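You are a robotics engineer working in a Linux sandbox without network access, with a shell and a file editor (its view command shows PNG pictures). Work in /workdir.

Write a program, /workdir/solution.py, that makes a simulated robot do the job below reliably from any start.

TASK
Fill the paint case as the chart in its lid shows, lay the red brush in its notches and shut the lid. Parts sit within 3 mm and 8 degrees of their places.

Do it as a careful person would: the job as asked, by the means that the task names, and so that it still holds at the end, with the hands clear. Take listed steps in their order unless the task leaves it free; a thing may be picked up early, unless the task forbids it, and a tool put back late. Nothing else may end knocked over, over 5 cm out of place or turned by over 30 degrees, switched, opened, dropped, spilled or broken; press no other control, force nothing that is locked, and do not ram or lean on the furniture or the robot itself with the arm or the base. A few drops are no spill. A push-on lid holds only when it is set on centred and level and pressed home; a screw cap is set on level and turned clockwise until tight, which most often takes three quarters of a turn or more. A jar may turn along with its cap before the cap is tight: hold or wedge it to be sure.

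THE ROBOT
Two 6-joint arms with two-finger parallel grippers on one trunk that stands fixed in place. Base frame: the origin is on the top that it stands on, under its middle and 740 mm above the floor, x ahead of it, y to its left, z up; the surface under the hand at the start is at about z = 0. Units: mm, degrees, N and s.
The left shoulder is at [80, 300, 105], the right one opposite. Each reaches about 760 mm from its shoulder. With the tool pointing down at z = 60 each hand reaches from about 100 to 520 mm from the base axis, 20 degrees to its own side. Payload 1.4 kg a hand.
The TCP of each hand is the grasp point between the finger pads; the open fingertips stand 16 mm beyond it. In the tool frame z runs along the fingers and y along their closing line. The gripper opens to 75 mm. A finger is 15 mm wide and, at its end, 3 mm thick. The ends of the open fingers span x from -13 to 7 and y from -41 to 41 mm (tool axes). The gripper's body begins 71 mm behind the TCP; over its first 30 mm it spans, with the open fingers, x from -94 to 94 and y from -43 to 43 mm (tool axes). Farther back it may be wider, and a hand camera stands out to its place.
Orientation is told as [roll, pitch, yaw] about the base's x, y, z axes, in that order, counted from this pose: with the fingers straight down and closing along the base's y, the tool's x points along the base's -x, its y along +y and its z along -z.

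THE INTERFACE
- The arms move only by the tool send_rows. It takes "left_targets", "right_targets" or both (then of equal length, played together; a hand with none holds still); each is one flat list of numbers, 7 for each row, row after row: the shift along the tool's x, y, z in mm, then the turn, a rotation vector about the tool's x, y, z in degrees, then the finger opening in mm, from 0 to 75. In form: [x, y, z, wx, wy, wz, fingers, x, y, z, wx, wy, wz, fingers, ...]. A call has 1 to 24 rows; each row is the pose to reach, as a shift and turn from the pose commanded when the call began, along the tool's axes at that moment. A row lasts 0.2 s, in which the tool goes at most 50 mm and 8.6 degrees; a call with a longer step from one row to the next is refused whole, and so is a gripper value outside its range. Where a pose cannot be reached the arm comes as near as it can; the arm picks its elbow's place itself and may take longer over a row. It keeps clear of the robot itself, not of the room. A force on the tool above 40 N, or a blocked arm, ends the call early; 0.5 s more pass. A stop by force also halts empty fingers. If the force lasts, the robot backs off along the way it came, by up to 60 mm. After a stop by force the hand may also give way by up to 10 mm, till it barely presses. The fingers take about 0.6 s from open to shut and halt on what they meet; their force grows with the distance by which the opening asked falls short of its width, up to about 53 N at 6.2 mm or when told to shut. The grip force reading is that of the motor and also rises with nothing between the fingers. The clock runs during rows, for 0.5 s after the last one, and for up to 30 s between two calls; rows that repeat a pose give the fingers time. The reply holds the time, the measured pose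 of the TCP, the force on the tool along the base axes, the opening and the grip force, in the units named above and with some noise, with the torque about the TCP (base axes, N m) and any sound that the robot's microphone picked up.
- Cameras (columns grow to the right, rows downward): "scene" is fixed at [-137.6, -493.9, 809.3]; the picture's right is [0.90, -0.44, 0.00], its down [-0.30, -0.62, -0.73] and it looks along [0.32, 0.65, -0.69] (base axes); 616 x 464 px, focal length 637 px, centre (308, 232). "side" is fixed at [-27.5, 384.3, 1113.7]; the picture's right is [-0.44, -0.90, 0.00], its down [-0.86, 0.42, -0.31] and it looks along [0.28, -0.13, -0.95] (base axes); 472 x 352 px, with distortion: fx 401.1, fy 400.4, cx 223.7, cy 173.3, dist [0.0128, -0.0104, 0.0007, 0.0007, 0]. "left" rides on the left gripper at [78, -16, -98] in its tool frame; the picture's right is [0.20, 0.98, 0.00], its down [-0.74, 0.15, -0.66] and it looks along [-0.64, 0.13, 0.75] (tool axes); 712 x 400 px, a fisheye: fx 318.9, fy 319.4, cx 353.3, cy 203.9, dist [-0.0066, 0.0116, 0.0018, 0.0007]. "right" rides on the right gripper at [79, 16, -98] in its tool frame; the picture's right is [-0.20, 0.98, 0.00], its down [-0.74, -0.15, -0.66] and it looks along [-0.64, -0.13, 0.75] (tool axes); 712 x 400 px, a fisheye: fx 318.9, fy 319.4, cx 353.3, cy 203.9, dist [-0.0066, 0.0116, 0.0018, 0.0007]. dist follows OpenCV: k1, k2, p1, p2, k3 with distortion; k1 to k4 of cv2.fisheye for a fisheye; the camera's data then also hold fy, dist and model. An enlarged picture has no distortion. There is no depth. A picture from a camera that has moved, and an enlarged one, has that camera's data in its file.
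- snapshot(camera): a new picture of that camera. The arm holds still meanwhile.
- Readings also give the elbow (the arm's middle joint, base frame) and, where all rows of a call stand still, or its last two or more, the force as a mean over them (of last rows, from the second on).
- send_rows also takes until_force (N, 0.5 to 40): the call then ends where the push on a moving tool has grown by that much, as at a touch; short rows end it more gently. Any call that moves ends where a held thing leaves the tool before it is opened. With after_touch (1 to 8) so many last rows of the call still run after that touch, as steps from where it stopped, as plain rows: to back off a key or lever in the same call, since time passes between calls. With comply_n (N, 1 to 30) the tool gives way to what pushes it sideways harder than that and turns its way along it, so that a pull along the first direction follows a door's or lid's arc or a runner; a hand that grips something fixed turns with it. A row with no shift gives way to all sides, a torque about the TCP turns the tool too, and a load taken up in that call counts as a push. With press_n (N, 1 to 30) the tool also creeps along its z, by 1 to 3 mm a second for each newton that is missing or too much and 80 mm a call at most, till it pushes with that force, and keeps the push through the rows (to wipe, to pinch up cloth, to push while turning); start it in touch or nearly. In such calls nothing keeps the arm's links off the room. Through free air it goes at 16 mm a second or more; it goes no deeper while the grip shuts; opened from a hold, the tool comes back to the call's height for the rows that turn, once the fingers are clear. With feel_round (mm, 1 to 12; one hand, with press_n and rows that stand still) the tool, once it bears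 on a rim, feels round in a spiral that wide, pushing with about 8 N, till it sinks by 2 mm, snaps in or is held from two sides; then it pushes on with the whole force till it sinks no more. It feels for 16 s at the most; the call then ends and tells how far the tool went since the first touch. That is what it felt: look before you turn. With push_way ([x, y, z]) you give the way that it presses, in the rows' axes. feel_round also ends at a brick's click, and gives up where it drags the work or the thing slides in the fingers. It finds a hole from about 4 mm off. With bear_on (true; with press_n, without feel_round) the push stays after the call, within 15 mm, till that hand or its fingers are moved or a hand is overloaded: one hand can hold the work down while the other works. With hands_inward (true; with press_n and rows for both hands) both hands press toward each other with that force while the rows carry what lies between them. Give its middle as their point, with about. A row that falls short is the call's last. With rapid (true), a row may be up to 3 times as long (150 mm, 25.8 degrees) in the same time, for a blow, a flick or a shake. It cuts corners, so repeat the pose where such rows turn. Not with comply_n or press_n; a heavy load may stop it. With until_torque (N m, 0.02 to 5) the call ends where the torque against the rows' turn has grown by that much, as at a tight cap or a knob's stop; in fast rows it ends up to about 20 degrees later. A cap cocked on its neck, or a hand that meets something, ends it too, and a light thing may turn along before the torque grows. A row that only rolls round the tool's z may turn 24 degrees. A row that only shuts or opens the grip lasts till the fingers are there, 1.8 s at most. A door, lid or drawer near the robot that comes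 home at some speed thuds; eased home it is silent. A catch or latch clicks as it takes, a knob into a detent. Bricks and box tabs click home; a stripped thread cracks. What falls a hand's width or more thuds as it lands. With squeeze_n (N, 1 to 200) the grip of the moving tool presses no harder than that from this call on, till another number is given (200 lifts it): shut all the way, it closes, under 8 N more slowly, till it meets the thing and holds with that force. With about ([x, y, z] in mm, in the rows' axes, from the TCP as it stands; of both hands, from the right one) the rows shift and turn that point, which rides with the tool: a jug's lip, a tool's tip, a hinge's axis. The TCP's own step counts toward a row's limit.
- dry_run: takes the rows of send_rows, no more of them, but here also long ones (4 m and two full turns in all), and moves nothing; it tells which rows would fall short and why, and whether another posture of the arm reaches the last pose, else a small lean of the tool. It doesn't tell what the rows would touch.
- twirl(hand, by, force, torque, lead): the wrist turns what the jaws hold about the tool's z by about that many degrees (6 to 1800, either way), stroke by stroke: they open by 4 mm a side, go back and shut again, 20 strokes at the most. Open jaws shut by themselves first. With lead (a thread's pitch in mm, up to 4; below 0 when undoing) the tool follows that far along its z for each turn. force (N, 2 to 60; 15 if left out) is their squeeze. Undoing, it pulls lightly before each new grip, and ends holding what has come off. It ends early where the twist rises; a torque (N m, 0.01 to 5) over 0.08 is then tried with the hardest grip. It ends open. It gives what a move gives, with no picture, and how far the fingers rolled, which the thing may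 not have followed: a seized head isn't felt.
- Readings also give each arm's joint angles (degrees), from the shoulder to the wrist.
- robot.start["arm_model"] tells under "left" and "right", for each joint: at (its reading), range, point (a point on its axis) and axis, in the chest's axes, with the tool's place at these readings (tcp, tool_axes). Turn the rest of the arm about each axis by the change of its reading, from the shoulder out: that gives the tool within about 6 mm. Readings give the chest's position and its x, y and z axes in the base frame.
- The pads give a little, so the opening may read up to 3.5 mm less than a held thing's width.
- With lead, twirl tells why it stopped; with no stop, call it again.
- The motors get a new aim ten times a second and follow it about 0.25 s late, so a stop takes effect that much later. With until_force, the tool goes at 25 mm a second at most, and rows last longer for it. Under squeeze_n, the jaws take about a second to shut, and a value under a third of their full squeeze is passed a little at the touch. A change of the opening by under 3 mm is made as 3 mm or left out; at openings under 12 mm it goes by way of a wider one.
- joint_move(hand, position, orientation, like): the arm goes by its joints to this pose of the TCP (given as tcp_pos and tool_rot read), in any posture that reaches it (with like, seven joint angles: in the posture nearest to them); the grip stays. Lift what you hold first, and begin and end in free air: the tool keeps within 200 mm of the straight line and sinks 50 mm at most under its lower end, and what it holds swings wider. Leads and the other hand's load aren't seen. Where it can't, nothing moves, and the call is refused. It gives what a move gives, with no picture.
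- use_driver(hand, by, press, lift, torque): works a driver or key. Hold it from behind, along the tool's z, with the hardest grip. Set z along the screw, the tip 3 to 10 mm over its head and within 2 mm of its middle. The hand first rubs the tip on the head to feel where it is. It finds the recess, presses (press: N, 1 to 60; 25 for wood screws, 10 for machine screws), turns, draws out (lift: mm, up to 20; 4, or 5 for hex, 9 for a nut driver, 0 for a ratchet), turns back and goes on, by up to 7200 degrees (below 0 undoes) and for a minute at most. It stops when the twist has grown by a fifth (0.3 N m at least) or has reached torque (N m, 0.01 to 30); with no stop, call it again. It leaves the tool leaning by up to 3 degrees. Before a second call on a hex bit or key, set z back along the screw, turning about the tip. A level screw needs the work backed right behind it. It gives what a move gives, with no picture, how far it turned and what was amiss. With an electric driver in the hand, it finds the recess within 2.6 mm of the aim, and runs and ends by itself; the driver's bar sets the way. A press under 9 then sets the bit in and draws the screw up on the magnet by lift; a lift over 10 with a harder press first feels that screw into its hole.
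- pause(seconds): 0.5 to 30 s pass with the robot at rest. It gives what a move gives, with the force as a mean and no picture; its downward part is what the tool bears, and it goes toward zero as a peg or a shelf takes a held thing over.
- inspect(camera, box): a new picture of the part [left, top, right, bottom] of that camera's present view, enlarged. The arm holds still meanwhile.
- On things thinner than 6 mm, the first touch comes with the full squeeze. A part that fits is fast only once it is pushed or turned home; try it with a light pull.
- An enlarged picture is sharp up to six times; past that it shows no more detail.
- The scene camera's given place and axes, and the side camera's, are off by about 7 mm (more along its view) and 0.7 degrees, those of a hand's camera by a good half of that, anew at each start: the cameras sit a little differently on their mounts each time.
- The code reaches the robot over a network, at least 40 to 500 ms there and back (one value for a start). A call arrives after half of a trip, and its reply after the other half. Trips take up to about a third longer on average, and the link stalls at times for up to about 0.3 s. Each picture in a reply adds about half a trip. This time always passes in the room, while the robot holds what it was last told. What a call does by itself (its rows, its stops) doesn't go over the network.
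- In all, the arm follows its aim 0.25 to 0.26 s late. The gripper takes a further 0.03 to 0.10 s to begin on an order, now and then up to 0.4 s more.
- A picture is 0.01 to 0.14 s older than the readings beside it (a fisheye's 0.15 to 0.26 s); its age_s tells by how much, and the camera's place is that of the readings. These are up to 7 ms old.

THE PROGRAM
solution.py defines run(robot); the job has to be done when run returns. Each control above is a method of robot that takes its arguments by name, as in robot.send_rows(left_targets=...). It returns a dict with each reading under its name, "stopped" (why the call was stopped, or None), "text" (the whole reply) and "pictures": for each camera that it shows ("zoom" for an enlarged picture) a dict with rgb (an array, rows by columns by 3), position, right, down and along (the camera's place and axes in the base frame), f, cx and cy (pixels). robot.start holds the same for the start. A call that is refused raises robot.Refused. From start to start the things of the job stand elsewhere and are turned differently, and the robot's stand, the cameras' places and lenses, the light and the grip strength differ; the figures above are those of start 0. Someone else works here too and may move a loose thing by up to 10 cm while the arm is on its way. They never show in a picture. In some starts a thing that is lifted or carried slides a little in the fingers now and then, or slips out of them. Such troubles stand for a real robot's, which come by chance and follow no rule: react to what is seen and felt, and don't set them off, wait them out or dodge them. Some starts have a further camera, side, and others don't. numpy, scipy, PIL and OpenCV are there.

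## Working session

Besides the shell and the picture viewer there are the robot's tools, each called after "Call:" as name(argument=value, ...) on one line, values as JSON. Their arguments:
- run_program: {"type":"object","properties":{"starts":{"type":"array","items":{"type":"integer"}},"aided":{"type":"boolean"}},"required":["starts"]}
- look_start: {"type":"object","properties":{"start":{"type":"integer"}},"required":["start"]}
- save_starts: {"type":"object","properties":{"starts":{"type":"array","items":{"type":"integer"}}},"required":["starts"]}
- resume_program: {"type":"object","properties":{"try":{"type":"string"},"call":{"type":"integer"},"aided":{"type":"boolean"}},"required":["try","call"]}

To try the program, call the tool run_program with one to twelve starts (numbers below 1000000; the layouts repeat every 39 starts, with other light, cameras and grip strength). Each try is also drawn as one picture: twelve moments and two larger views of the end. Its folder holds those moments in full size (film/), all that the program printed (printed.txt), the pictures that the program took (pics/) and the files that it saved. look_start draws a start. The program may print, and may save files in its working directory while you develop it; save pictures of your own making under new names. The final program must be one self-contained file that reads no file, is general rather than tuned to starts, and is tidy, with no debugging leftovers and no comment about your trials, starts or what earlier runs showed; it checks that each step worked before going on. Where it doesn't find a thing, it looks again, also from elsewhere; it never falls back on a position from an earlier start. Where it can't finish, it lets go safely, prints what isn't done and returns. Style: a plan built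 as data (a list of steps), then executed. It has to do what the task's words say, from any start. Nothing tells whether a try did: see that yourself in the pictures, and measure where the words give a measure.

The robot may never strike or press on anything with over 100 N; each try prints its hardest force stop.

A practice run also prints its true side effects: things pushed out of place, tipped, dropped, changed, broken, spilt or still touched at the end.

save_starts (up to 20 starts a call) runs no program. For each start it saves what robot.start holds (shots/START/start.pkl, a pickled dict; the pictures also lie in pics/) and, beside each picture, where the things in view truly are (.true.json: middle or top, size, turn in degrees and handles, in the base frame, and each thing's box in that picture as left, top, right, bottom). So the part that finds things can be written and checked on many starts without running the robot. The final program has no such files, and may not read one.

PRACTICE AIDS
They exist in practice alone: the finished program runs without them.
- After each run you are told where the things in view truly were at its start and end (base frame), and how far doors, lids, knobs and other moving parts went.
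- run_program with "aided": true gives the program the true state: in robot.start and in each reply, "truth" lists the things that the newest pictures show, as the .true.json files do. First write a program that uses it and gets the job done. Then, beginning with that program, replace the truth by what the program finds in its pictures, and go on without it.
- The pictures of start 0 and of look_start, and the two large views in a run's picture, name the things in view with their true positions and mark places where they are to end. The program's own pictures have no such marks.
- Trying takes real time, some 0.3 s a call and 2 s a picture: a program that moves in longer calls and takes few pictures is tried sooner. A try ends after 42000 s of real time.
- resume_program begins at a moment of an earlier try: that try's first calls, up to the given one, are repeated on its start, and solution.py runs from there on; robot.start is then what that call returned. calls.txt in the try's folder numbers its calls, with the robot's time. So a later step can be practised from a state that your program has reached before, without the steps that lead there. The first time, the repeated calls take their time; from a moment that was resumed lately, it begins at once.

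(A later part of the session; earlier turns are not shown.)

Call:
run_program(starts=[269,271,290,256,308,300], aided=true)

```text
start 269: the program ran to its end; ended at 1077 s after 590 calls; force stops 0; side effects: none; picture: runs/044_start269/film.png
truly, at the start (base frame, mm): paint case middle [282.0, 85.0, 9.0], turned -131.0 degrees; paint pan middle [20.0, -143.0, 8.0], turned 138.0 degrees; paint pan middle [369.0, -75.0, 8.0], turned -45.0 degrees; paint pan middle [410.0, 182.0, 8.0], turned -122.0 degrees; paint pan middle [359.0, -198.0, 8.0], turned 51.0 degrees; paint pan middle [407.0, 423.0, 8.0], turned 38.0 degrees; paint pan middle [541.0, 468.0, 8.0], turned -114.0 degrees; paint pan middle [480.0, 24.0, 8.0], turned -87.0 degrees; paint pan middle [98.0, -140.0, 8.0], turned -172.0 degrees; paint pan middle [36.0, 151.0, 8.0], turned -104.0 degrees; paint pan middle [-118.0, -24.0, 8.0], turned 161.0 degrees; paint pan middle [463.0, 194.0, 8.0], turned 36.0 degrees; paint pan middle [318.0, 293.0, 8.0], turned 30.0 degrees; watercolour brush middle [191.0, -141.0, 18.0], turned -135.0 degrees; paint case lid middle [375.0, 5.0, 84.0], turned to 112.0 degrees (shut 0.0, open 112.0); brush rest middle [191.0, -141.0, 10.0], turned -135.0 degrees
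truly, at the end (base frame, mm): paint case middle [282.0, 85.0, 9.0], turned -131.0 degrees; paint pan middle [369.0, 125.0, 14.0], turned -131.0 degrees; paint pan middle [347.0, 99.0, 14.0], turned 49.0 degrees; paint pan middle [324.0, 72.0, 14.0], turned -131.0 degrees; paint pan middle [301.0, 45.0, 14.0], turned 49.0 degrees; paint pan middle [278.0, 20.0, 14.0], turned 49.0 degrees; paint pan middle [255.0, -7.0, 14.0], turned 50.0 degrees; paint pan middle [327.0, 162.0, 14.0], turned 49.0 degrees; paint pan middle [304.0, 136.0, 14.0], turned 49.0 degrees; paint pan middle [281.0, 109.0, 14.0], turned 49.0 degrees; paint pan middle [258.0, 82.0, 14.0], turned 50.0 degrees; paint pan middle [236.0, 56.0, 14.0], turned 49.0 degrees; paint pan middle [212.0, 29.0, 14.0], turned -131.0 degrees; watercolour brush middle [237.0, 124.0, 15.0], turned -131.0 degrees; brush rest middle [192.0, -143.0, 10.0], turned -135.0 degrees; paint case lid middle [280.0, 87.0, 25.0], turned to -0.0 degrees (shut 0.0, open 112.0)
truly, parts that move: paint case lid turns from 0 (shut) to 112 (open) degrees: 112 at the start, -0 to 112 on the way, -0 at the end
fetch out pans from behind the lid: stopped in row 5 (right hand): the held thing left the tool; the commanded pose is now the measured one
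The case is filled, the brush laid in and the lid shut.
calls 591 pics 212 clock 1076.9 real 1256 robot 908

start 271: the program ran to its end; ended at 1107 s after 589 calls; force stops 0; side effects: none; picture: runs/044_start271/film.png
truly, at the start (base frame, mm): paint case middle [498.0, 2.0, 9.0], turned -90.0 degrees; paint pan middle [386.0, -252.0, 8.0], turned -2.0 degrees; paint pan middle [216.0, -128.0, 8.0], turned 161.0 degrees; paint pan middle [243.0, 364.0, 8.0], turned -177.0 degrees; paint pan middle [302.0, -254.0, 8.0], turned 15.0 degrees; paint pan middle [210.0, 103.0, 8.0], turned 172.0 degrees; paint pan middle [184.0, 4.0, 8.0], turned 116.0 degrees; paint pan middle [384.0, 189.0, 8.0], turned -20.0 degrees; paint pan middle [341.0, -325.0, 8.0], turned 89.0 degrees; paint pan middle [34.0, -161.0, 8.0], turned 0.0 degrees; paint pan middle [226.0, -324.0, 8.0], turned -100.0 degrees; paint pan middle [122.0, 25.0, 8.0], turned 31.0 degrees; paint pan middle [282.0, 266.0, 8.0], turned -89.0 degrees; watercolour brush middle [349.0, -134.0, 18.0], turned -84.0 degrees; leaflet middle [554.0, 378.0, 133.0], turned -89.0 degrees; brush rest middle [349.0, -134.0, 10.0], turned -84.0 degrees
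truly, at the end (base frame, mm): paint case middle [498.0, 2.0, 9.0], turned -90.0 degrees; paint pan middle [538.0, 89.0, 14.0], turned 90.0 degrees; paint pan middle [538.0, 54.0, 14.0], turned -90.0 degrees; paint pan middle [538.0, 19.0, 14.0], turned 90.0 degrees; paint pan middle [538.0, -16.0, 14.0], turned 90.0 degrees; paint pan middle [538.0, -51.0, 14.0], turned 90.0 degrees; paint pan middle [537.0, -86.0, 14.0], turned -90.0 degrees; paint pan middle [483.0, 89.0, 14.0], turned -90.0 degrees; paint pan middle [482.0, 54.0, 14.0], turned 90.0 degrees; paint pan middle [482.0, 20.0, 14.0], turned -90.0 degrees; paint pan middle [482.0, -16.0, 14.0], turned -91.0 degrees; paint pan middle [482.0, -51.0, 14.0], turned -90.0 degrees; paint pan middle [481.0, -86.0, 14.0], turned 89.0 degrees; watercolour brush middle [439.0, 1.0, 15.0], turned -91.0 degrees; brush rest middle [349.0, -134.0, 10.0], turned -84.0 degrees; leaflet middle [554.0, 378.0, 133.0], turned -89.0 degrees
truly, parts that move: paint case lid turns from 0 (shut) to 112 (open) degrees: 112 at the start, -0 to 112 on the way, -0 at the end
The case is filled, the brush laid in and the lid shut.
calls 590 pics 215 clock 1106.5 real 1289 robot 1020

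start 290: the program ran to its end; ended at 1225 s after 598 calls; force stops 0; side effects: none; picture: runs/044_start290/film.png
truly, at the start (base frame, mm): paint case middle [521.0, -66.0, 9.0], turned -179.0 degrees; paint pan middle [306.0, -413.0, 8.0], turned 115.0 degrees; paint pan middle [165.0, -267.0, 8.0], turned -139.0 degrees; paint pan middle [136.0, -12.0, 8.0], turned 12.0 degrees; paint pan middle [159.0, -433.0, 8.0], turned -1.0 degrees; paint pan middle [346.0, 163.0, 8.0], turned -51.0 degrees; paint pan middle [149.0, 75.0, 8.0], turned -55.0 degrees; paint pan middle [325.0, 278.0, 8.0], turned 50.0 degrees; paint pan middle [245.0, 95.0, 8.0], turned -19.0 degrees; paint pan middle [485.0, -286.0, 8.0], turned -68.0 degrees; paint pan middle [314.0, -50.0, 8.0], turned 6.0 degrees; paint pan middle [448.0, 118.0, 8.0], turned 142.0 degrees; paint pan middle [279.0, 189.0, 8.0], turned -172.0 degrees; watercolour brush middle [386.0, -255.0, 18.0], turned -66.0 degrees; brush rest middle [386.0, -255.0, 10.0], turned -66.0 degrees; paint case lid middle [523.0, -190.0, 84.0], turned to 112.0 degrees (shut 0.0, open 112.0)
truly, at the end (base frame, mm): paint case middle [521.0, -67.0, 9.0], turned -179.0 degrees; paint pan middle [610.0, -106.0, 14.0], turned -179.0 degrees; paint pan middle [574.0, -107.0, 14.0], turned 0.0 degrees; paint pan middle [539.0, -107.0, 14.0], turned 1.0 degrees; paint pan middle [505.0, -107.0, 14.0], turned 1.0 degrees; paint pan middle [469.0, -108.0, 14.0], turned -179.0 degrees; paint pan middle [434.0, -108.0, 14.0], turned -179.0 degrees; paint pan middle [609.0, -50.0, 14.0], turned 1.0 degrees; paint pan middle [574.0, -51.0, 14.0], turned 1.0 degrees; paint pan middle [539.0, -51.0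, 14.0], turned -179.0 degrees; paint pan middle [504.0, -51.0, 14.0], turned 1.0 degrees; paint pan middle [468.0, -52.0, 14.0], turned -179.0 degrees; paint pan middle [434.0, -52.0, 14.0], turned -179.0 degrees; watercolour brush middle [519.0, -8.0, 15.0], turned -180.0 degrees; brush rest middle [384.0, -255.0, 10.0], turned -67.0 degrees; leaflet middle [613.0, 335.0, 133.0], turned -90.0 degrees
truly, parts that move: paint case lid turns from 0 (shut) to 112 (open) degrees: 112 at the start, -0 to 112 on the way, -0 at the end
fill well 1 of the front row: the pan was not where it had been
fill well 2 of the front row: the case was not where it had been
fill well 2 of the front row: the pan was not where it had been
lay the brush in its notches: the brush does not lie right in its notches
The case is filled, the brush laid in and the lid shut.
calls 599 pics 213 clock 1224.7 real 1365 robot 1055

start 256: the program ran to its end; ended at 1209 s after 672 calls; force stops 0; side effects: none; picture: runs/044_start256/film.png
truly, at the start (base frame, mm): paint case middle [502.0, -42.0, 9.0], turned 167.0 degrees; paint pan middle [300.0, -336.0, 8.0], turned 168.0 degrees; paint pan middle [239.0, -135.0, 8.0], turned -141.0 degrees; paint pan middle [199.0, -39.0, 8.0], turned 73.0 degrees; paint pan middle [231.0, -344.0, 8.0], turned -73.0 degrees; paint pan middle [395.0, 237.0, 8.0], turned -46.0 degrees; paint pan middle [160.0, 17.0, 8.0], turned 168.0 degrees; paint pan middle [54.0, 75.0, 8.0], turned 58.0 degrees; paint pan middle [269.0, 91.0, 8.0], turned 124.0 degrees; paint pan middle [324.0, -229.0, 8.0], turned 133.0 degrees; paint pan middle [217.0, -263.0, 8.0], turned 71.0 degrees; paint pan middle [103.0, 163.0, 8.0], turned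 -103.0 degrees; paint pan middle [274.0, 35.0, 8.0], turned 128.0 degrees; watercolour brush middle [421.0, -245.0, 18.0], turned -123.0 degrees; brush rest middle [421.0, -245.0, 10.0], turned -123.0 degrees; paint case lid middle [474.0, -162.0, 84.0], turned to 112.0 degrees (shut 0.0, open 112.0)
truly, at the end (base frame, mm): paint case middle [502.0, -42.0, 9.0], turned 167.0 degrees; paint pan middle [578.0, -102.0, 14.0], turned 166.0 degrees; paint pan middle [544.0, -93.0, 14.0], turned 167.0 degrees; paint pan middle [510.0, -85.0, 14.0], turned -14.0 degrees; paint pan middle [476.0, -77.0, 14.0], turned -13.0 degrees; paint pan middle [442.0, -68.0, 14.0], turned -13.0 degrees; paint pan middle [408.0, -61.0, 14.0], turned 167.0 degrees; paint pan middle [592.0, -47.0, 14.0], turned -14.0 degrees; paint pan middle [558.0, -38.0, 14.0], turned 167.0 degrees; paint pan middle [523.0, -31.0, 14.0], turned 167.0 degrees; paint pan middle [489.0, -23.0, 14.0], turned -13.0 degrees; paint pan middle [455.0, -14.0, 14.0], turned -13.0 degrees; paint pan middle [421.0, -6.0, 14.0], turned 166.0 degrees; watercolour brush middle [515.0, 15.0, 15.0], turned 167.0 degrees; brush rest middle [423.0, -246.0, 10.0], turned -123.0 degrees; leaflet middle [607.0, 313.0, 133.0], turned -90.0 degrees
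truly, parts that move: paint case lid turns from 0 (shut) to 112 (open) degrees: 112 at the start, -0 to 112 on the way, -0 at the end
fill well 1 of the front row: the pan did not go into its well
The case is filled, the brush laid in and the lid shut.
calls 673 pics 246 clock 1208.5 real 1422 robot 1100

start 308: the program ran to its end; ended at 1338 s after 642 calls; force stops 0; side effects: none; picture: runs/044_start308/film.png
truly, at the start (base frame, mm): paint case middle [282.0, 85.0, 9.0], turned -131.0 degrees; paint pan middle [20.0, -143.0, 8.0], turned 138.0 degrees; paint pan middle [369.0, -75.0, 8.0], turned -45.0 degrees; paint pan middle [410.0, 182.0, 8.0], turned -122.0 degrees; paint pan middle [359.0, -198.0, 8.0], turned 51.0 degrees; paint pan middle [407.0, 423.0, 8.0], turned 38.0 degrees; paint pan middle [541.0, 468.0, 8.0], turned -114.0 degrees; paint pan middle [480.0, 24.0, 8.0], turned -87.0 degrees; paint pan middle [98.0, -140.0, 8.0], turned -172.0 degrees; paint pan middle [36.0, 151.0, 8.0], turned -104.0 degrees; paint pan middle [-118.0, -24.0, 8.0], turned 161.0 degrees; paint pan middle [463.0, 194.0, 8.0], turned 36.0 degrees; paint pan middle [318.0, 293.0, 8.0], turned 30.0 degrees; watercolour brush middle [191.0, -141.0, 18.0], turned -135.0 degrees; paint case lid middle [375.0, 5.0, 84.0], turned to 112.0 degrees (shut 0.0, open 112.0); brush rest middle [191.0, -141.0, 10.0], turned -135.0 degrees
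truly, at the end (base frame, mm): paint case middle [282.0, 86.0, 9.0], turned -131.0 degrees; paint pan middle [369.0, 126.0, 14.0], turned -130.0 degrees; paint pan middle [347.0, 100.0, 14.0], turned 49.0 degrees; paint pan middle [324.0, 73.0, 14.0], turned 50.0 degrees; paint pan middle [301.0, 47.0, 14.0], turned 49.0 degrees; paint pan middle [278.0, 20.0, 14.0], turned 49.0 degrees; paint pan middle [255.0, -7.0, 14.0], turned 50.0 degrees; paint pan middle [326.0, 163.0, 14.0], turned -131.0 degrees; paint pan middle [303.0, 136.0, 14.0], turned -130.0 degrees; paint pan middle [280.0, 110.0, 14.0], turned 50.0 degrees; paint pan middle [258.0, 83.0, 14.0], turned 50.0 degrees; paint pan middle [235.0, 57.0, 14.0], turned 49.0 degrees; paint pan middle [213.0, 30.0, 14.0], turned -130.0 degrees; watercolour brush middle [239.0, 125.0, 15.0], turned -131.0 degrees; brush rest middle [191.0, -141.0, 10.0], turned -135.0 degrees; paint case lid middle [280.0, 88.0, 25.0], turned to -0.0 degrees (shut 0.0, open 112.0)
truly, parts that move: paint case lid turns from 0 (shut) to 112 (open) degrees: 112 at the start, -0 to 112 on the way, -0 at the end
fill well 1 of the front row: the pan does not sit in its well
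The case is filled, the brush laid in and the lid shut.
calls 643 pics 250 clock 1337.4 real 1496 robot 1119

start 300: the program ran to its end; ended at 1289 s after 753 calls; force stops 0; side effects: none; picture: runs/044_start300/film.png
truly, at the start (base frame, mm): paint case middle [357.0, -121.0, 9.0], turned -88.0 degrees; paint pan middle [269.0, -521.0, 8.0], turned 41.0 degrees; paint pan middle [517.0, -294.0, 8.0], turned 63.0 degrees; paint pan middle [88.0, -20.0, 8.0], turned 16.0 degrees; paint pan middle [302.0, -391.0, 8.0], turned 121.0 degrees; paint pan middle [368.0, 98.0, 8.0], turned -87.0 degrees; paint pan middle [145.0, -36.0, 8.0], turned 15.0 degrees; paint pan middle [240.0, -434.0, 8.0], turned -124.0 degrees; paint pan middle [225.0, -280.0, 8.0], turned -115.0 degrees; paint pan middle [222.0, -39.0, 8.0], turned 81.0 degrees; paint pan middle [229.0, 115.0, 8.0], turned -100.0 degrees; paint pan middle [82.0, 102.0, 8.0], turned 10.0 degrees; watercolour brush middle [385.0, -351.0, 18.0], turned -118.0 degrees; brush rest middle [385.0, -351.0, 10.0], turned -118.0 degrees; paint case lid middle [480.0, -116.0, 84.0], turned to 112.0 degrees (shut 0.0, open 112.0); leaflet middle [603.0, 158.0, 133.0], turned -88.0 degrees
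truly, at the end (base frame, mm): paint case middle [355.0, -124.0, 9.0], turned -88.0 degrees; paint pan middle [392.0, -35.0, 14.0], turned 92.0 degrees; paint pan middle [392.0, -70.0, 14.0], turned 92.0 degrees; paint pan middle [394.0, -105.0, 14.0], turned 92.0 degrees; paint pan middle [395.0, -140.0, 14.0], turned -88.0 degrees; paint pan middle [397.0, -175.0, 14.0], turned -88.0 degrees; paint pan middle [398.0, -210.0, 14.0], turned -88.0 degrees; paint pan middle [335.0, -37.0, 14.0], turned 92.0 degrees; paint pan middle [336.0, -72.0, 14.0], turned -88.0 degrees; paint pan middle [338.0, -107.0, 14.0], turned -88.0 degrees; paint pan middle [339.0, -142.0, 14.0], turned 92.0 degrees; paint pan middle [341.0, -177.0, 14.0], turned -88.0 degrees; paint pan middle [341.0, -212.0, 14.0], turned -88.0 degrees; watercolour brush middle [296.0, -125.0, 15.0], turned -88.0 degrees; brush rest middle [385.0, -351.0, 10.0], turned -118.0 degrees; paint case lid middle [352.0, -124.0, 25.0], turned to -0.0 degrees (shut 0.0, open 112.0)
truly, parts that move: paint case lid turns from 0 (shut) to 112 (open) degrees: 112 at the start, -0 to 112 on the way, -0 at the end
fill well 2 of the back row: the fingers did not close on the pan
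fill well 6 of the back row: the pan does not sit in its well
fill well 6 of the front row: the right arm fell short of its aim
fill well 6 of the front row: the right arm fell short of its aim
fill well 6 of the front row: the pan did not go into its well
fill well 6 of the front row: the pan did not go into its well
The case is filled, the brush laid in and the lid shut.
calls 754 pics 286 clock 1289.1 real 1570 robot 1215
```

```bash
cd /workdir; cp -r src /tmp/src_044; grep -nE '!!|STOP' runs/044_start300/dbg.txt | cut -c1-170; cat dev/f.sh
```

```text
132:[130 p53 t265]    !! Setback the fingers did not close on the pan
252:[279 p108 t511]    !! Setback the pan does not sit in its well
404:[454 p176 t799]   !! Setback the right arm fell short of its aim
415:[461 p179 t818]   !! Setback the right arm fell short of its aim
468:[558 p214 t975]   !! Awkward the pan did not go into its well
524:[652 p250 t1110]   !! Awkward the pan did not go into its well
#!/bin/bash
# f.sh RUN k0 k1 [width]: dbg lines without the pic lines' tails
awk -F'[][ ]' -v A=$2 -v B=$3 '{k=$2+0} (k>=A&&k<=B)' /workdir/runs/$1*/dbg.txt|grep '^\['|grep -vE '= (left|right)$|steady (left|right) *$| travel |pic fixed'|sed -E 's/ chart 12 brush.*//; s/ p[0-9]+ t[0-9]+\]/]/'|cut -c1-${4:-140}
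```

```bash
cd /workdir; sed -n 1,394p src/62_carry.py
```

```text
# ---------------------------------------------------------------------------
# Choosing how to move a part
# ---------------------------------------------------------------------------

STANDOFF, LOOKING_HEIGHT = (60.0, 35.0), 16.0
# Between these heights a hand's camera comes to see the wells, and what it holds, too flat.
STEEP, GRAZING = 92.0, 52.0
# A pan's lean does not show from straight above, but from a line of sight that rises by this much.
ASLANT = 0.8


@dataclass
class Move:
    rating: float
    arm: Arm
    grip: Grip
    goal: np.ndarray


def rate_stops(space, tools, reserve=1.0):
    """How well a hand can come down to each tool frame, by its clearance and its joints' room; -inf if not at all."""
    stops = np.array([tools, shift(z=7) @ tools, space.lifted(tools, STANDOFF[-1])])
    room = space.room(stops).min(0)
    ratings = np.full(len(tools), -np.inf)
    worth = np.flatnonzero(room > 2.5 + 1.5 * reserve)
    if len(worth):
        down, low, high = space.gaps(stops[:, worth]).reshape(3, -1)
        gap = np.minimum(low, high)
        reach = norm(tools[worth, :2, 3] - arm_base(space.side)[:2])
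        rating = np.minimum(gap, 9) + 0.4 * np.minimum(room[worth], 14) - 0.008 * reach - 2 * np.maximum(4 - gap, 0)
        clear = np.minimum(down + 1.2, gap) > 1.5 * reserve
        ratings[worth] = np.where(clear, rating - space.dislike(tools[worth]), -np.inf)
    return ratings


def release_opening(width):
    """Between two seated pans of a row, and beside the brush, the fingers have little room."""
    return width + (12.0 if width == PAN[1] else NARROW_GAPE)


def free_arms(rig):
    """Each arm that may pick something up, with where the other one will be meanwhile."""
    for arm in rig.arms.values():
        mate = rig.arms[other(arm.side)]
        if arm.at_lid is None:
            yield arm, rig.berth(mate) if mate.at_lid is None else mate.at_lid


def rate_grips(rig, arm, other_at, part, grips, poses, letting_go=False):
    """For each grip and each pose of the part, how well the hand can stand there."""
    openings = np.array([release_opening(grip.width) if letting_go else grip.opening for grip in grips])
    tools = np.reshape([grip.squared if letting_go else grip.tool for grip in grips], (-1, 1, 4, 4))
    tools = np.reshape(poses, (1, -1, 4, 4)) @ tools
    ratings = -15.0 * letting_go * ramp((tools @ arm.mount)[..., 2, 3], STEEP, GRAZING)
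    for opening in set(openings):
        some = tools[openings == opening]
        rate = partial(rate_stops, rig.space(arm, opening, part, other_at, loaded=False))
        ratings[openings == opening] += scored(rate, some.reshape(-1, 4, 4), 300).reshape(some.shape[:2])
    return ratings


def best_first(ratings, things):
    return [(ratings[k], things[k]) for k in np.argsort(-ratings) if ratings[k] > -np.inf]


def ways_to_pick(rig, part, makeshift=False):
    """For each free arm: the other arm's place, and the rated grips by which it can take the part, best first."""
    grips = part.grips(part.pose) + (part.makeshift_grips() if makeshift else [])
    tools = shift(z=LOOKING_HEIGHT) @ part.pose @ np.array([grip.tool for grip in grips])
    for arm, other_at in free_arms(rig):
        eyes = (tools @ arm.mount)[:, :3, 3]
        hidden = ~in_sight(np.tile(part.pose[:3, 3], (len(grips), 1)), eyes, rig.scene.lid_blocks())
        ratings = rate_grips(rig, arm, other_at, part, grips, part.pose)[:, 0] + [grip.liking for grip in grips]
        yield arm, other_at, best_first(ratings - 8 * hidden, grips)


def best_grip(rig, part, makeshift=False):
    return max((rated[0][0] for _, _, rated in ways_to_pick(rig, part, makeshift) if rated), default=-np.inf)


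def best_move(rig, part, goals, likings=0.0, most_grips=99, makeshift=False):
    """The best way in which one hand can bring a part to one of the goals, or None."""
    found = []
    for arm, other_at, rated in ways_to_pick(rig, part, makeshift):
        if rated and len(goals):
            picks, grips = zip(*rated[:most_grips])
            ratings = np.c_[list(picks)] + rate_grips(rig, arm, other_at, part, grips, goals, letting_go=True) + likings
            i, j = np.unravel_index(ratings.argmax(), ratings.shape)
            found += [Move(ratings[i, j], arm, grips[i], goals[j])] if ratings[i, j] > -np.inf else []
    return max(found, key=lambda move: move.rating, default=None)


def free_spots(rig, part, pose, count):
    """Frames, and their likings, at which to let go a part that is posed so, on bare table far from everything."""
    scene, table = rig.scene, rig.scene.table
    x, y, yaw = rig.rng.uniform((100, -450, 0), (520, 450, 360), (1200 + 8 * count, 3)).T
    spots = frame(rot(2, yaw), np.column_stack([x, y, 0 * x]))
    points = apply(spots, part.BALLS[::2, :3])
    gaps = [o.distance(points) for o in scene.low_blocks(part) + FOOT_PLATES]
    gaps += [o.distance(points) - 50 for o in POSTS + [table]] + [table.at(table.to_edge, points) - 50]
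    gaps += [o.distance(points + (0, 0, z)) - 45 for o in lid_blocks(scene.case, LID_OPEN) for z in (0, 150)]
    spots = spots[(np.min(gaps, (0, 2)) > 24) & table.at(table.bare, spots[:, :3, 3])]
    distances = norm(spots[:, :3, 3] - (pose[:3, 3] + (280, 0, 0)) / 2)
    spots = spots[np.argsort(distances * rig.rng.uniform(0.3, 1, len(spots)))[:count]]
    stances, likings = part.ways_to_lie(pose)
    return (spots[:, None] @ stances).reshape(-1, 4, 4), np.tile(likings, len(spots))


def rate_onward(rig, part, spots, goals):
    """For each spot, the rating of the best move from there to one of the goals."""
    grips, onward = part.grips(part.on_table(part.pose)), np.full(len(spots), -np.inf)
    for arm, other_at in free_arms(rig):
        ratings = rate_grips(rig, arm, other_at, part, grips, goals, letting_go=True).max(1)
        for rating, grip in best_first(ratings + [grip.liking for grip in grips], grips)[:8]:
            onward = np.maximum(onward, rating + rate_grips(rig, arm, other_at, part, [grip], spots)[0])
    return onward


def move_aside(rig, part, goals=None, least=-np.inf):
    """A move to a free spot, or None. If there are goals, a move rated over `least` has to lead on to one of them."""
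    if part.tumbled:
        return best_move(rig, part, *free_spots(rig, part, part.pose, 40))
    for count in (100, 800) if least == -np.inf else (100,):
        spots, likings = free_spots(rig, part, part.pose, count)
        if goals is not None:
            onward = rate_onward(rig, part, spots, goals)
            spots, likings = spots[onward > least], 1.5 * onward[onward > least]
        if move := best_move(rig, part, spots, likings, 6, makeshift=best_grip(rig, part) < 4):
            return move
    return None


# ---------------------------------------------------------------------------
# Picking up and putting down
# ---------------------------------------------------------------------------

def raised(rig, arm, tool, opening, heights, without=None):
    """The tool frame lifted by the first of the heights that leaves it room."""
    space = rig.space(arm, opening, without)
    tools = np.array([space.lifted(tool, z) for z in heights])
    room = np.minimum(space.gaps(tools), 2 * space.room(tools))
    return tools[np.argmax(np.minimum(room, 10) - 0.01 * np.arange(len(tools)))]


def look_closely(rig, arm, part):
    """Measure a lying part from near by; gives its frame as this hand sees it."""
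    picture = arm.look(apply(part.pose, (0, 0, 8)), 145 if isinstance(part, Pan) else 260)
    fit = part.locate(picture)
    if fit is None:
        rig.scene.lose(part, part.pose)
        arm.spoilt.append(arm.tool)
        raise Moved(f"the {part.NAME}")
    if isinstance(part, Pan):
        colour = pan_colour(picture, fit.pose) if stance_of(fit.pose) == UPRIGHT else None
        dbg('colour', np.array2string(colour, precision=2) if colour is not None else None, np.array2string(part.colour, precision=2), picture.sharpness(fit.pose[:3, 3]))  #D
        part.readings += [] if colour is None else [(picture.sharpness(fit.pose[:3, 3]), colour)]
        if part.stands:
            arm.learn(picture, fit, is_case=False)
    return fit.pose


def pick(rig, part, move, still_wanted=lambda: True):
    arm, grip, scene = move.arm, move.grip, rig.scene
    mate, opening = rig.arms[other(arm.side)], grip.opening
    if mate.at_lid is None:
        rig.park(mate)
    planned, case = part.pose, scene.case
    rig.travel(arm, raised(rig, arm, planned @ grip.tool, opening, STANDOFF), opening, wary=near_lid(scene, planned))
    rig.glance(arm)
    if part not in scene.pans + [scene.brush]:
        arm.spoilt.append(planned @ grip.tool)
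        raise Moved(f"the {part.NAME}")
    if shifted(planned, part.pose, 180) or not still_wanted():
        raise Moved(f"the {part.NAME}")
    if shifted(case, scene.case):
        raise Moved("the case")
    if abs(wrap(yaw_of(part.pose) - yaw_of(planned))) > 90:
        if isinstance(part, Brush):
            raise Moved("the brush")
        part.pose = part.pose @ HALF_TURN
    if part.doubt > 10:
        pose = look_closely(rig, arm, part)
        part.pose, part.doubt = level(pose, part.pose[2, 3]) if tilt_of(part.pose) < 1 else pose, 5.0
        turn = norm(to_vector(inv(planned) @ part.pose)[3:])
        gap = rig.space(arm, opening, part).gaps(part.pose @ grip.tool)[0]
        if gap < -1.5 or 25 < turn < 155:
            raise Moved(f"the {part.NAME}")
    arm.settle(shift(z=LOOKING_HEIGHT) @ part.pose @ grip.tool)
    pose = look_closely(rig, arm, part)
    dbg('close', to_vector(inv(part.pose) @ pose), arm.offsets)  #D
    if not still_wanted():
        raise Setback("the pan is not of the colour that it seemed")
    aim = pose @ grip.tool @ inv(arm.tool) @ arm.aim
    arm.settle(shift(z=LOOKING_HEIGHT) @ aim)
    arm.move(aim, pace=0.6)
    dbg('down', to_vector(inv(pose @ grip.tool) @ arm.tool))  #D
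    arm.move(opening=0, squeeze_n=part.SQUEEZE)
    if not grip.width - 4 < arm.width < max(grip.width + 2, opening - 8):
        arm.move(opening=opening)
        raise Setback(f"the fingers did not close on the {part.NAME}")
    arm.load = Load(part, inv(arm.tool) @ pose, arm.width)
    scene.take_up(part)
    arm.move([shift(z=14) @ arm.aim, raised(rig, arm, arm.aim, arm.width, (33.0, 25.0))], pace=1.2)


def near_lid(scene, pose):
    return min(box.distance(pose[:3, 3] + (0, 0, 100)) for box in scene.lid_blocks()) < 170


def look_at_load(arm, measure=True):
    """A close picture with the held part marked as hidden in it, after finding anew how that sits in the fingers."""
    load = arm.load
    picture = arm.look(arm.tool[:3, 3], 190 if isinstance(load.part, Pan) else 260)
    if measure:
        load.find(picture, arm.tool)
    arm.hide_load(picture, 0.7)
    return picture


def let_go(rig, arm, opening):
    """Stop pushing sideways, since the freed hand would swing that way; open the fingers and lift them clear."""
    push = (arm.aim - arm.tool)[:3, 3] * (1, 1, 0)
    if norm(push) > 1.2:
        arm.move(shift(*-push) @ arm.aim, pace=0.3)
    load, arm.load = arm.load, None
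    load.part.pose, load.part.doubt = arm.tool @ load.held, 12.0
    arm.move(opening=opening)
    clear, wide = raised(rig, arm, arm.aim, opening, (32.0, 24.0)), opening + 16
    wide = wide if rig.space(arm, wide).gaps(clear)[0] > 4 else opening
    arm.move([shift(z=14) @ arm.aim, clear], [opening, wide], pace=0.8)


def places_to_set_down(rig, arm):
    """Frames on free spots for the held part; tipped about the fingers' closing line, if it cannot be held level."""
    load, space = arm.load, rig.space(arm, arm.width + GAPE, loaded=False)
    level_spots, likings = free_spots(rig, load.part, arm.tool @ load.held, 200)
    for tilt in (0, 15, -15, 30, -30):
        spots = level_spots @ frame(rot(load.closing.argmax(), tilt))
        before, after = (apply(poses, load.part.BALLS[:, :3])[..., 2].min(-1) for poses in (level_spots, spots))
        spots[:, 2, 3] += before - after
        tools = shift(z=1) @ spots @ inv(load.held)
        ratings = scored(partial(rate_stops, space), tools) + likings - 0.02 * norm(tools[:, :3, 3] - arm.tool[:3, 3])
        yield from (spot for _, spot in best_first(ratings, spots)[:20:5])


def set_down(rig, arm, *wanted):
    """Stand the held part on the table: at a wanted frame if the way there is clear, else on any free spot."""
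    for goal in itertools.chain(wanted, places_to_set_down(rig, arm)):
        with suppress(Blocked):
            rig.travel(arm, raised(rig, arm, goal @ inv(arm.load.held), arm.width, (33.0, 25.0)))
            break
    else:
        raise Setback(f"there is no free spot for the {arm.load.part.NAME}")
    part, tool = arm.load.part, goal @ inv(arm.load.held)
    with suppress(Awkward):
        look_at_load(arm)
    points, floor = apply(arm.load.held, part.BALLS[:, :3]), apply(goal, part.BALLS[:, :3])[:, 2].min()
    heights = apply(tool, points)[:, 2]
    arm.move(shift(z=floor + 5 - heights.min()) @ tool, pace=0.8)
    arm.lower(points[heights < heights.min() + 1].mean(0), floor - 1.0, np.array([0, 0, 1.0]))
    let_go(rig, arm, arm.width + GAPE)
    part.pose = part.on_table(part.pose)
    rig.glance(arm)


def put_aside(rig, part, move):
    pick(rig, part, move)
    set_down(rig, move.arm, move.goal)


# ---------------------------------------------------------------------------
# Putting parts into the case
# ---------------------------------------------------------------------------

def measure_case(rig, arm, picture):
    """The case's frame as this hand sees it in a close picture."""
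    scene = rig.scene
    fit = (find_case(picture, scene.case[None], NEAR_STAGES, scene.filled, scene.lid)
           or fit_case(picture, scene.case, scene.filled, scene.lid))
    if fit is None or one_well_off(scene.case, fit):
        raise Moved("the case")
    arm.learn(picture, fit, is_case=True)
    scene.place_case(fit.pose, 4.0)
    return fit.pose


def approach(rig, arm, goals):
    """Bring the held part over the one of the goals (in the case's frame) that suits its grip, and give that goal."""
    scene, held = rig.scene, arm.load.held
    rig.park(rig.arms[other(arm.side)])
    ratings = rate_stops(rig.space(arm, arm.width + 3, loaded=False), shift(z=2) @ scene.case @ goals @ inv(held), 0)
    if ratings.max() == -np.inf:
        raise Awkward(f"the {arm.load.part.NAME} cannot be put in as it is held")
    goal, case = goals[ratings.argmax()], scene.case
    rig.travel(arm, raised(rig, arm, case @ goal @ inv(held), arm.width, (30.0, 24.0)), wary=True)
    rig.glance(arm)
    if shifted(case, scene.case):
        raise Moved("the case")
    return goal


def settle_load(rig, arm, aim, *way):
    """A part that has slid in the fingers may call for a pose that the hand cannot take."""
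    if rig.space(arm, arm.width, loaded=False).gaps(aim)[0] < -6 or (aim @ arm.mount)[2, 3] < GRAZING - 5:
        raise Awkward(f"the {arm.load.part.NAME} cannot be put in as it is held")
    arm.settle(aim, *way)


class Seating:
    """A held pan on its way into a well, which leaves it only half a millimetre a side.

    The pan is tilted, its low corner dipped into the well and slid into the well's corner; then it can go down.
    gaps are from the low corner to the well's two walls, height is that corner's over the tray;
    drift is how much the gaps grow, through the arm's play, while the pan is levelled.
    """

    TILT, HOVER_GAP, DIP = (4.5, 6.0), 3.0, -1.6

    def __init__(self, rig, arm, well):
        self.rig, self.arm, self.mouth = rig, arm, shift(*WELLS[well], TRAY_Z)
        self.place = rig.scene.case @ self.mouth
        self.signs, self.drift = max(grid((1, -1), (1, -1)), key=self.rate_corner), np.zeros(2)

    @property
    def corner(self):
        return np.r_[self.signs * PAN[:2] / 2, 0]

    def rate_corner(self, signs):
        """The corner toward the arm's base is best, unless the tilted hand would come near the lid."""
        self.signs, arm = signs, self.arm
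        tool = self.place @ self.posed(self.HOVER_GAP, 8.0) @ inv(arm.load.gripped)
        space = self.rig.space(arm, arm.width, loaded=False)
        toward_base = np.sign(apply(inv(self.place), arm_base(arm.side))[:2])
        return min(space.gaps(tool)[0], space.room(tool), 5) + 0.8 * signs @ toward_base

    def measure(self, sunk=False):
        """A sunk pan's lower edges are hidden, so its place in the hand is then taken as it was."""
        arm = self.arm
        self.place = measure_case(self.rig, arm, look_at_load(arm, not sunk)) @ self.mouth
        self.pan = inv(self.place) @ arm.tool @ arm.load.held
        low = apply(self.pan, self.corner)
        self.gaps, self.height = WELL_HALF - self.signs * low[:2], low[2]
        dbg('gaps', self.gaps, 'h %.1f' % low[2], 'pan', to_vector(self.pan), 'held', to_vector(arm.load.held)[:3], 'sunk' * sunk)  #D

    def posed(self, gaps, height, tilt=1.0):
        r = rot(1, self.TILT[1] * tilt * self.signs[0]) @ rot(0, -self.TILT[0] * tilt * self.signs[1])
        return frame(r, np.r_[self.signs * (np.array(WELL_HALF) - gaps), height]) @ shift(*-self.corner)

    def aim_for(self, pan):
        """The aim that moves the pan from where it was measured to this frame."""
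        return self.place @ pan @ inv(self.place @ self.pan) @ self.arm.aim

    def hover(self):
        self.measure()
        for n in range(7):
            wanted = self.posed(self.HOVER_GAP, 4.0 if self.height < 12 else 6.0)
            aim = between(self.arm.aim, self.aim_for(wanted), [1.0 if n < 2 else 0.7])[0]
            settle_load(self.rig, self.arm, aim, self.place[:3, :3] @ np.r_[3 * self.signs, -6])
            self.measure()
            turn = to_vector(inv(wanted) @ self.pan)[3:]
            if (np.abs(self.gaps - self.HOVER_GAP).max() < 1.8 and 1 < self.height < 9
                    and abs(turn[2]) < 0.6 and norm(turn) < 1.8):
                break

    def slide(self):
        """Whether the low corner got into the well's corner. A gap that pushes do not close is put down to the eye."""
        up = self.place[:3, 2]
        self.arm.lower(apply(self.arm.load.held, self.corner), self.place[:3, 3] @ up + self.DIP, up)
        step, seen = np.r_[self.signs * (self.gaps + 2.8), 0], [np.inf] * 2
        for n in range(5):
            self.arm.move(shift(*self.place[:3, :3] @ step) @ self.arm.aim, pace=0.2)
            self.measure(sunk=True)
            seen.append(self.gaps)
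            if self.gaps.min() < (-2.2 if self.height < -1.0 else -0.9):
                break
            if (self.gaps < np.where(seen[n] - self.gaps < 0.3, 3.0, 0.75 + 0.15 * n)).all() and self.height < -0.6:
                return True
            step = np.r_[self.signs * (self.gaps + 0.8) * (self.gaps > 0.6), np.clip(self.DIP - self.height, -2, 1)]
        return False

    def sink(self, wiggle):
        """Whether the pan went down, as far as the fingertips let it. On the way it turns to and fro by wiggle."""
        gaps, drift = self.gaps, self.drift
        stages = ((-0.6 * drift, -4.5, 0.8, 1), (0.2 - drift, -5, 0.65, -1), (0.6 - drift, -6, 0.4, 0.6),
                  (1 - drift, -7, 0.1, 0))
        self.arm.move([self.aim_for(self.posed(gaps + ease, height, tilt) @ flat(0, 0, wiggle * turn))
                       for ease, height, tilt, turn in stages], pace=0.25)
        self.measure(sunk=True)
        self.drift, depth = np.clip(drift + 0.8 * (self.gaps - gaps), -3, 6), -self.pan[2, 3]
        tips = apply(inv(self.arm.load.held), grid((TIP_FRONT, TIP_BACK), (0,), (TIP_Z,)))[:, 2].min()
        return depth > np.clip(tips - 2.5, 0.8, 2.5) and np.abs(self.pan[:2, 3]).max() < max(3.0, depth + 0.5)
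```

```bash
cd /workdir; dev/f.sh 044_start300 436 700 175 | awk 'NR<135'
```

```text
[437]    pic right case ('0.89', (9, 2)) pans 1 as 1
[439]   pic right case ('0.91', (9, 2)) pans 1 as 1
[440]     load 0.44/83 slipped 0.89/83 [ 4.8  0.2  3.4 -0.1 -8.1  0. ]
[440]   gaps [-2.2 -1.4] h 31.4 pan [ 3.  -1.8 29.6 -0.4 -7.8 -0.4] held [ 4.5 -0.2 18.6] 
[442]   gaps [1.7 3.1] h 6.6 pan [-1.1  2.4  9.2  4.6  5.5  0.1] held [ 4.4 -0.1 18.6] 
[447]   gaps [3.1 3.4] h 0.6 pan [-2.4  2.7  4.1  6.5  7.2  0.1] held [ 4.4 -0.1 18.6] sunk
[449]   gaps [2.9 3.7] h -0.1 pan [-2.2  2.8  3.9  7.4  8.2  0.3] held [ 4.4 -0.1 18.6] sunk
[451]   gaps [2.6 3.9] h -0.8 pan [-1.9  3.   3.7  8.5  8.9  0.5] held [ 4.4 -0.1 18.6] sunk
[453]   gaps [2.2 4.1] h -1.4 pan [-1.5  3.   3.6  9.3 10.   0.8] held [ 4.4 -0.1 18.6] sunk
[454]   !! Setback the right arm fell short of its aim
[456]   pic right case ('0.91', (11, 1)) pans 1 as 1
[456]  look_where_it_fell 
[456] attempt fill well 6 of the front row
[456]  seat_pan right 11
[459]   pic right case ('0.94', (9, 1)) pans 1 as 1
[460]     load 0.70/82 slipped 0.87/85 [ 4.5  0.1 -4.   0.2 -5.2 -0. ]
[460]   gaps [-16.9 -16. ] h 12.7 pan [ 17.5 -16.7   9.6  -4.3  -8.4   0.4] held [ 0.6 -0.1 23.2] 
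[461]   !! Setback the right arm fell short of its aim
[463]   pic right case ('0.99', (10, 1)) pans 1 as 1
[463]  look_where_it_fell 
[463] attempt fill well 6 of the front row
[463]  set_down right
[466]     load 0.79/85 slipped 0.79/85 [-0.2  0.2 -0.2  0.2  2.8  0. ]
[470]   let_go right 51.2 
[474]   pic right case ('0.94', (9, 1)) pans 1 as 1
[474]  look_where_it_fell 
[474]  pick pan(242 -221 0 y95 t0) Move(24.2 right w36 (-3 0 24 y-0 t20) ->(353 -203 6 y-87 t0))
[477]   pic right case ('0.87', (7, 1)) pans 1 as 1
[479]   colour [1.11 1.06 0.98] [1.   0.95 0.9 ] 3.7444921138942022
[479]   close [-0.5 -0.7 -3.8  0.5 10.1  0.1] [ 0.6  1.  -1.3 -1.3  1.1 -1.8]
[481]   down [-0.6 -0.1  0.5  0.1  0.1  0.1]
[483]  seat_pan right 11
[485]    pic right case ('0.80', (7, 1)) pans 1 as 1
[488]   pic right case ('0.95', (8, 1)) pans 1 as 1
[489]     load 0.52/87 slipped 0.75/87 [  3.1  -0.    1.6   0.1 -12.1   0.1]
[489]   gaps [-3.5  0. ] h 28.8 pan [  4.4  -0.3  26.4   0.3 -12.2  -0.7] held [-0.7  0.  22.3] 
[491]     load 0.70/87 slipped 0.92/87 [ 1.9 -0.2  4.9 -0.4  1.   0.1]
[491]   gaps [1.  1.5] h 10.5 pan [-0.5  0.8 13.1  3.6  6.9  0.7] held [ 1.8  0.2 17.7] 
[493]   gaps [3.  2.1] h 4.5 pan [-2.4  1.5  7.2  4.5  6.1 -0. ] held [ 2.   0.3 17.5] 
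[498]   gaps [2.6 3.4] h -0.8 pan [-1.9  2.7  2.6  6.   7.5  0.1] held [ 2.   0.3 17.5] sunk
[500]   gaps [-0.   2.7] h -1.5 pan [0.7 1.9 2.1 6.4 7.6 0.3] held [ 2.   0.3 17.5] sunk
[502]   gaps [-0.1  2.8] h -1.4 pan [0.7 1.9 2.4 6.9 7.7 0.5] held [ 2.   0.3 17.5] sunk
[504]   gaps [-0.7  2.2] h -1.3 pan [1.2 1.3 2.6 7.5 7.7 0.6] held [ 2.   0.3 17.5] sunk
[506]   gaps [-0.6  2.2] h -1.5 pan [1.1 1.2 2.8 8.4 7.7 0.8] held [ 2.   0.3 17.5] sunk
[508]   gaps [-0.9 -0.1] h 9.9 pan [ 1.5 -1.1 14.5  8.1 10.1  0.9] held [ 1.6  0.1 18.3] 
[510]   gaps [4.2 1.9] h 4.8 pan [-3.5  1.4  7.5  4.2  6.6 -0.2] held [ 1.6  0.3 18.2] 
[515]   gaps [2.8 2.4] h -0.5 pan [-2.   1.8  2.8  5.7  7.6 -0.3] held [ 1.6  0.3 18.2] sunk
[517]   gaps [1.6 2.6] h -1.1 pan [-0.8  1.9  2.6  6.5  8.2 -0.1] held [ 1.6  0.3 18.2] sunk
[519]   gaps [0.1 2.3] h -1.9 pan [0.7 1.6 2.  6.8 8.3 0. ] held [ 1.6  0.3 18.2] sunk
[522]   gaps [-1.2  2.1] h 0.9 pan [ 1.5  1.5  1.1  0.6 -0.2  0.4] held [ 1.6  0.3 18.2] sunk
[524]     load 0.76/87 slipped 0.85/87 [-2.1  0.1 -4.9  0.3  0.5  0.1]
[524]   gaps [-2.7  0.1] h 11.1 pan [ 3.1 -0.5 10.8  0.2 -2.   0.4] held [ 1.2  0.2 18.3] 
[526]   gaps [3.1 0.5] h 5.7 pan [-2.4 -0.1  8.3  3.9  6.5 -0.2] held [ 1.6  0.2 17.5] 
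[528]   gaps [2.7 2.3] h 3.2 pan [-1.9  1.7  5.9  4.9  5.8 -0.4] held [ 1.4  0.2 18. ] 
[533]   gaps [2.2 3.3] h -0.8 pan [-1.4  2.7  2.6  6.4  6.6 -0.1] held [ 1.4  0.2 18. ] sunk
[535]   gaps [1.6 3.4] h -1.1 pan [-0.9  2.7  2.7  7.3  7.2 -0.1] held [ 1.4  0.2 18. ] sunk
[537]   gaps [0.4 2.7] h -1.8 pan [0.3 1.9 2.3 8.  7.5 0.1] held [ 1.4  0.2 18. ] sunk
[539]   gaps [0.4 2.8] h -1.8 pan [0.3 1.9 2.5 8.6 7.5 0.3] held [ 1.4  0.2 18. ] sunk
[541]   gaps [-0.6  1.8] h -1.6 pan [1.2 0.8 2.8 9.2 7.3 0.5] held [ 1.4  0.2 18. ] sunk
[543]   gaps [-2.4 -0.7] h 11.8 pan [ 3.  -1.7 16.   8.6  7.3  0.5] held [ 1.7 -0.  17.4] 
[545]   gaps [4.5 1.7] h 4.5 pan [-3.8  1.2  7.1  4.2  6.3 -0.4] held [ 1.5  0.3 17.6] 
[550]   gaps [3.5 2.1] h -0.5 pan [-2.7  1.5  2.9  5.5  7.8 -0.2] held [ 1.5  0.3 17.6] sunk
[552]   gaps [1.1 2.4] h -1.3 pan [-0.3  1.8  2.4  6.3  8.3 -0.2] held [ 1.5  0.3 17.6] sunk
[554]   gaps [0.2 2.4] h -1.7 pan [ 0.7  1.7  2.2  6.9  8.5 -0.1] held [ 1.5  0.3 17.6] sunk
[557]   gaps [-1.5  3.3] h 0.7 pan [ 1.9  2.8  0.9  1.1 -0.8  0.3] held [ 1.5  0.3 17.6] sunk
[558]   !! Awkward the pan did not go into its well
[560]   pic right case ('0.90', (8, 1)) pans 1 as 1
[560]  look_where_it_fell 
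[560] attempt fill well 6 of the front row
[560]  set_down right
[566]   let_go right 51.2 
[570]   pic right case ('0.80', (6, 1)) pans 1 as 1
[570]  look_where_it_fell 
[570]  pick pan(235 -203 0 y120 t0) Move(19.8 right w36 (3 0 24 y180 t20) ->(349 -206 6 y-87 t0))
[572]   pic right case ('0.86', (5, 1)) pans 1 as 1
[574]   colour [1.07 1.02 0.95] [1.   0.96 0.92] 3.7494734521070536
[574]   close [  3.6  -0.7  -4.1   0.  -11.6  -0.7] [ 0.7  0.5 -0.7 -1.   0.6 -1.5]
[576]   down [-0.2 -0.3 -0.1 -0.1  0.2 -0.2]
[578]  seat_pan right 11
[580]    pic right case None pans 1 as 1
[583]   pic right case ('1.00', (5, 1)) pans 1 as 1
[584]     load 0.32/87 slipped 0.84/83 [-3.3  0.3  7.3  0.  12.9 -0.1]
[584]   gaps [2.5 0.1] h 30.0 pan [-1.8 -0.6 33.2  1.2 13.7  0.8] held [-0.4  0.3 17.7] 
[586]     load 0.78/83 slipped 0.78/83 [-0.1 -0.7  0.2  0.3  0.1 -0.2]
[586]   gaps [5.1 1.9] h 6.0 pan [-4.   1.5  8.7  4.6  6.  -1.3] held [-0.2 -0.3 17.4] 
[588]     load 0.76/83 slipped 0.76/83 [-0.1 -0.1  0.   0.3  0.2  0.1]
[588]   gaps [2.7 4.1] h 3.7 pan [-2.2  3.5  6.3  4.2  6.1  0.3] held [-0.2  0.3 17.5] 
[592]   gaps [1.4 3.1] h -1.3 pan [-0.7  2.4  2.   5.6  7.1  0.2] held [-0.2  0.3 17.5] sunk
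[594]   gaps [1.3 3. ] h -0.6 pan [-0.6  2.3  3.   6.4  7.8 -0. ] held [-0.2  0.3 17.5] sunk
[596]   gaps [1.3 0.4] h -0.0 pan [-0.5 -0.3  3.8  6.7  8.5  0. ] held [-0.2  0.3 17.5] sunk
[598]   gaps [1.2 0.4] h 0.2 pan [-0.4 -0.3  4.2  6.8  9.1 -0. ] held [-0.2  0.3 17.5] sunk
[600]   gaps [1.2 0.4] h 0.2 pan [-0.4 -0.4  4.3  6.8  9.5 -0. ] held [-0.2  0.3 17.5] sunk
[602]   gaps [-1.5 -0.9] h 11.8 pan [ 2.4 -1.7 15.8  6.7  9.2  0.1] held [-0.  -0.2 17.3] 
[604]     load 0.71/83 slipped 0.74/82 [-0.4 -0.6  0.7  0.1  0.3  0.2]
[604]   gaps [3.6 2.8] h 5.6 pan [-3.   2.2  8.1  4.1  5.6 -0.2] held [-0.2  0.1 17.4] 
[609]   gaps [3.9 3.2] h -0.5 pan [-2.9  2.6  2.9  5.6  7.9 -0.7] held [-0.2  0.1 17.4] sunk
[611]   gaps [1.6 2.9] h -1.6 pan [-0.6  2.3  2.1  6.4  8.5 -0.6] held [-0.2  0.1 17.4] sunk
[613]   gaps [1.3 2.8] h -0.5 pan [-0.4  2.2  3.6  7.1  9.  -0.4] held [-0.2  0.1 17.4] sunk
[615]   gaps [1.3 0.3] h 0.1 pan [-0.2 -0.4  4.4  7.4  9.6 -0.5] held [-0.2  0.1 17.4] sunk
[617]   gaps [1.2 0.3] h 0.3 pan [-0.1 -0.4  4.8  7.6 10.4 -0.6] held [-0.2  0.1 17.4] sunk
[619]   gaps [-2.2 -1.1] h 11.1 pan [ 3.3 -1.7 15.3  7.   9.9 -0.8] held [ 0.   0.5 17.2] 
[621]     load 0.74/82 slipped 0.76/83 [-0.1 -0.7  0.3  0.2  0.   0.1]
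[621]   gaps [4.2 1.6] h 5.5 pan [-3.5  1.   8.1  4.6  5.5 -0.3] held [-0.2 -0.3 17.4] 
[626]   gaps [3.3 2.4] h -0.6 pan [-2.4  1.8  2.8  5.8  7.6 -0.4] held [-0.2 -0.3 17.4] sunk
[628]   gaps [1.3 2.4] h -0.9 pan [-0.5  1.8  2.8  6.4  8.3 -0.3] held [-0.2 -0.3 17.4] sunk
[630]   gaps [1.3 2.4] h -0.8 pan [-0.4  1.7  3.3  7.2  8.9 -0.3] held [-0.2 -0.3 17.4] sunk
[632]   gaps [1.3 2.4] h -0.2 pan [-0.2  1.7  4.2  7.9  9.6 -0.5] held [-0.2 -0.3 17.4] sunk
[634]   gaps [ 1.2 -0.2] h 0.2 pan [-0.1 -0.9  4.8  8.  10.1 -0.5] held [-0.2 -0.3 17.4] sunk
[636]   gaps [-2.4 -1.4] h 11.4 pan [ 3.5 -2.  15.8  7.4  9.9 -0.7] held [ 0.   0.5 17.2] 
[638]     load 0.72/83 slipped 0.71/83 [ 0.1 -0.1 -0.1  0.2  0.1  0.2]
[638]   gaps [3.5 2.8] h 4.3 pan [-3.   2.1  6.9  4.7  5.5  0.2] held [-0.4  0.2 17.7] 
[643]   gaps [1.5 3. ] h -1.2 pan [-0.8  2.4  2.   5.9  6.6 -0.2] held [-0.4  0.2 17.7] sunk
[645]   gaps [1.1 3. ] h -1.0 pan [-0.3  2.3  2.6  6.8  7.1 -0.1] held [-0.4  0.2 17.7] sunk
[647]   gaps [1. 3.] h -0.4 pan [-0.2  2.2  3.5  7.5  7.7 -0.2] held [-0.4  0.2 17.7] sunk
[649]   gaps [1.  0.5] h -0.3 pan [-0.1 -0.3  3.9  8.   8.3 -0.2] held [-0.4  0.2 17.7] sunk
[651]   gaps [1.  0.5] h -0.1 pan [-0.1 -0.3  4.2  8.1  9.  -0.3] held [-0.4  0.2 17.7] sunk
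[652]   !! Awkward the pan did not go into its well
[654]   pic right case ('1.00', (7, 1)) pans 1 as 1
[654]  look_where_it_fell 
[654] attempt fill well 6 of the front row
[654]  set_down right
[660]   let_go right 51.2 
[664]   pic right case None pans 1 as 1
[664]  look_where_it_fell 
[664]  pick pan(294 -283 0 y86 t0) Move(18.8 right w36 (-3 0 24 y-0 t20) ->(350 -206 6 y-87 t0))
[666]   pic right case ('0.91', (6, 1)) pans 1 as 1
[667]   colour [0.95 0.92 0.87] [1.   0.96 0.92] 3.0030809818071345
[669]   colour [0.97 0.93 0.87] [1.   0.96 0.91] 3.843199269909248
[669]   close [-0.9  0.  -0.7 -0.8 -0.3 -0.1] [ 0.7  0.2 -0.5 -1.8  1.6 -2. ]
[671]   down [ 0.7  0.4 -1.2  0.1  0.2  0.1]
[673]  seat_pan right 11
[675]    pic right case ('0.86', (6, 1)) pans 1 as 1
[678]   pic right case ('0.95', (6, 1)) pans 1 as 1
[679]     load 0.64/87 slipped 0.95/51 [-0.2 -0.1  2.7  0.  15.6  0.3]
```

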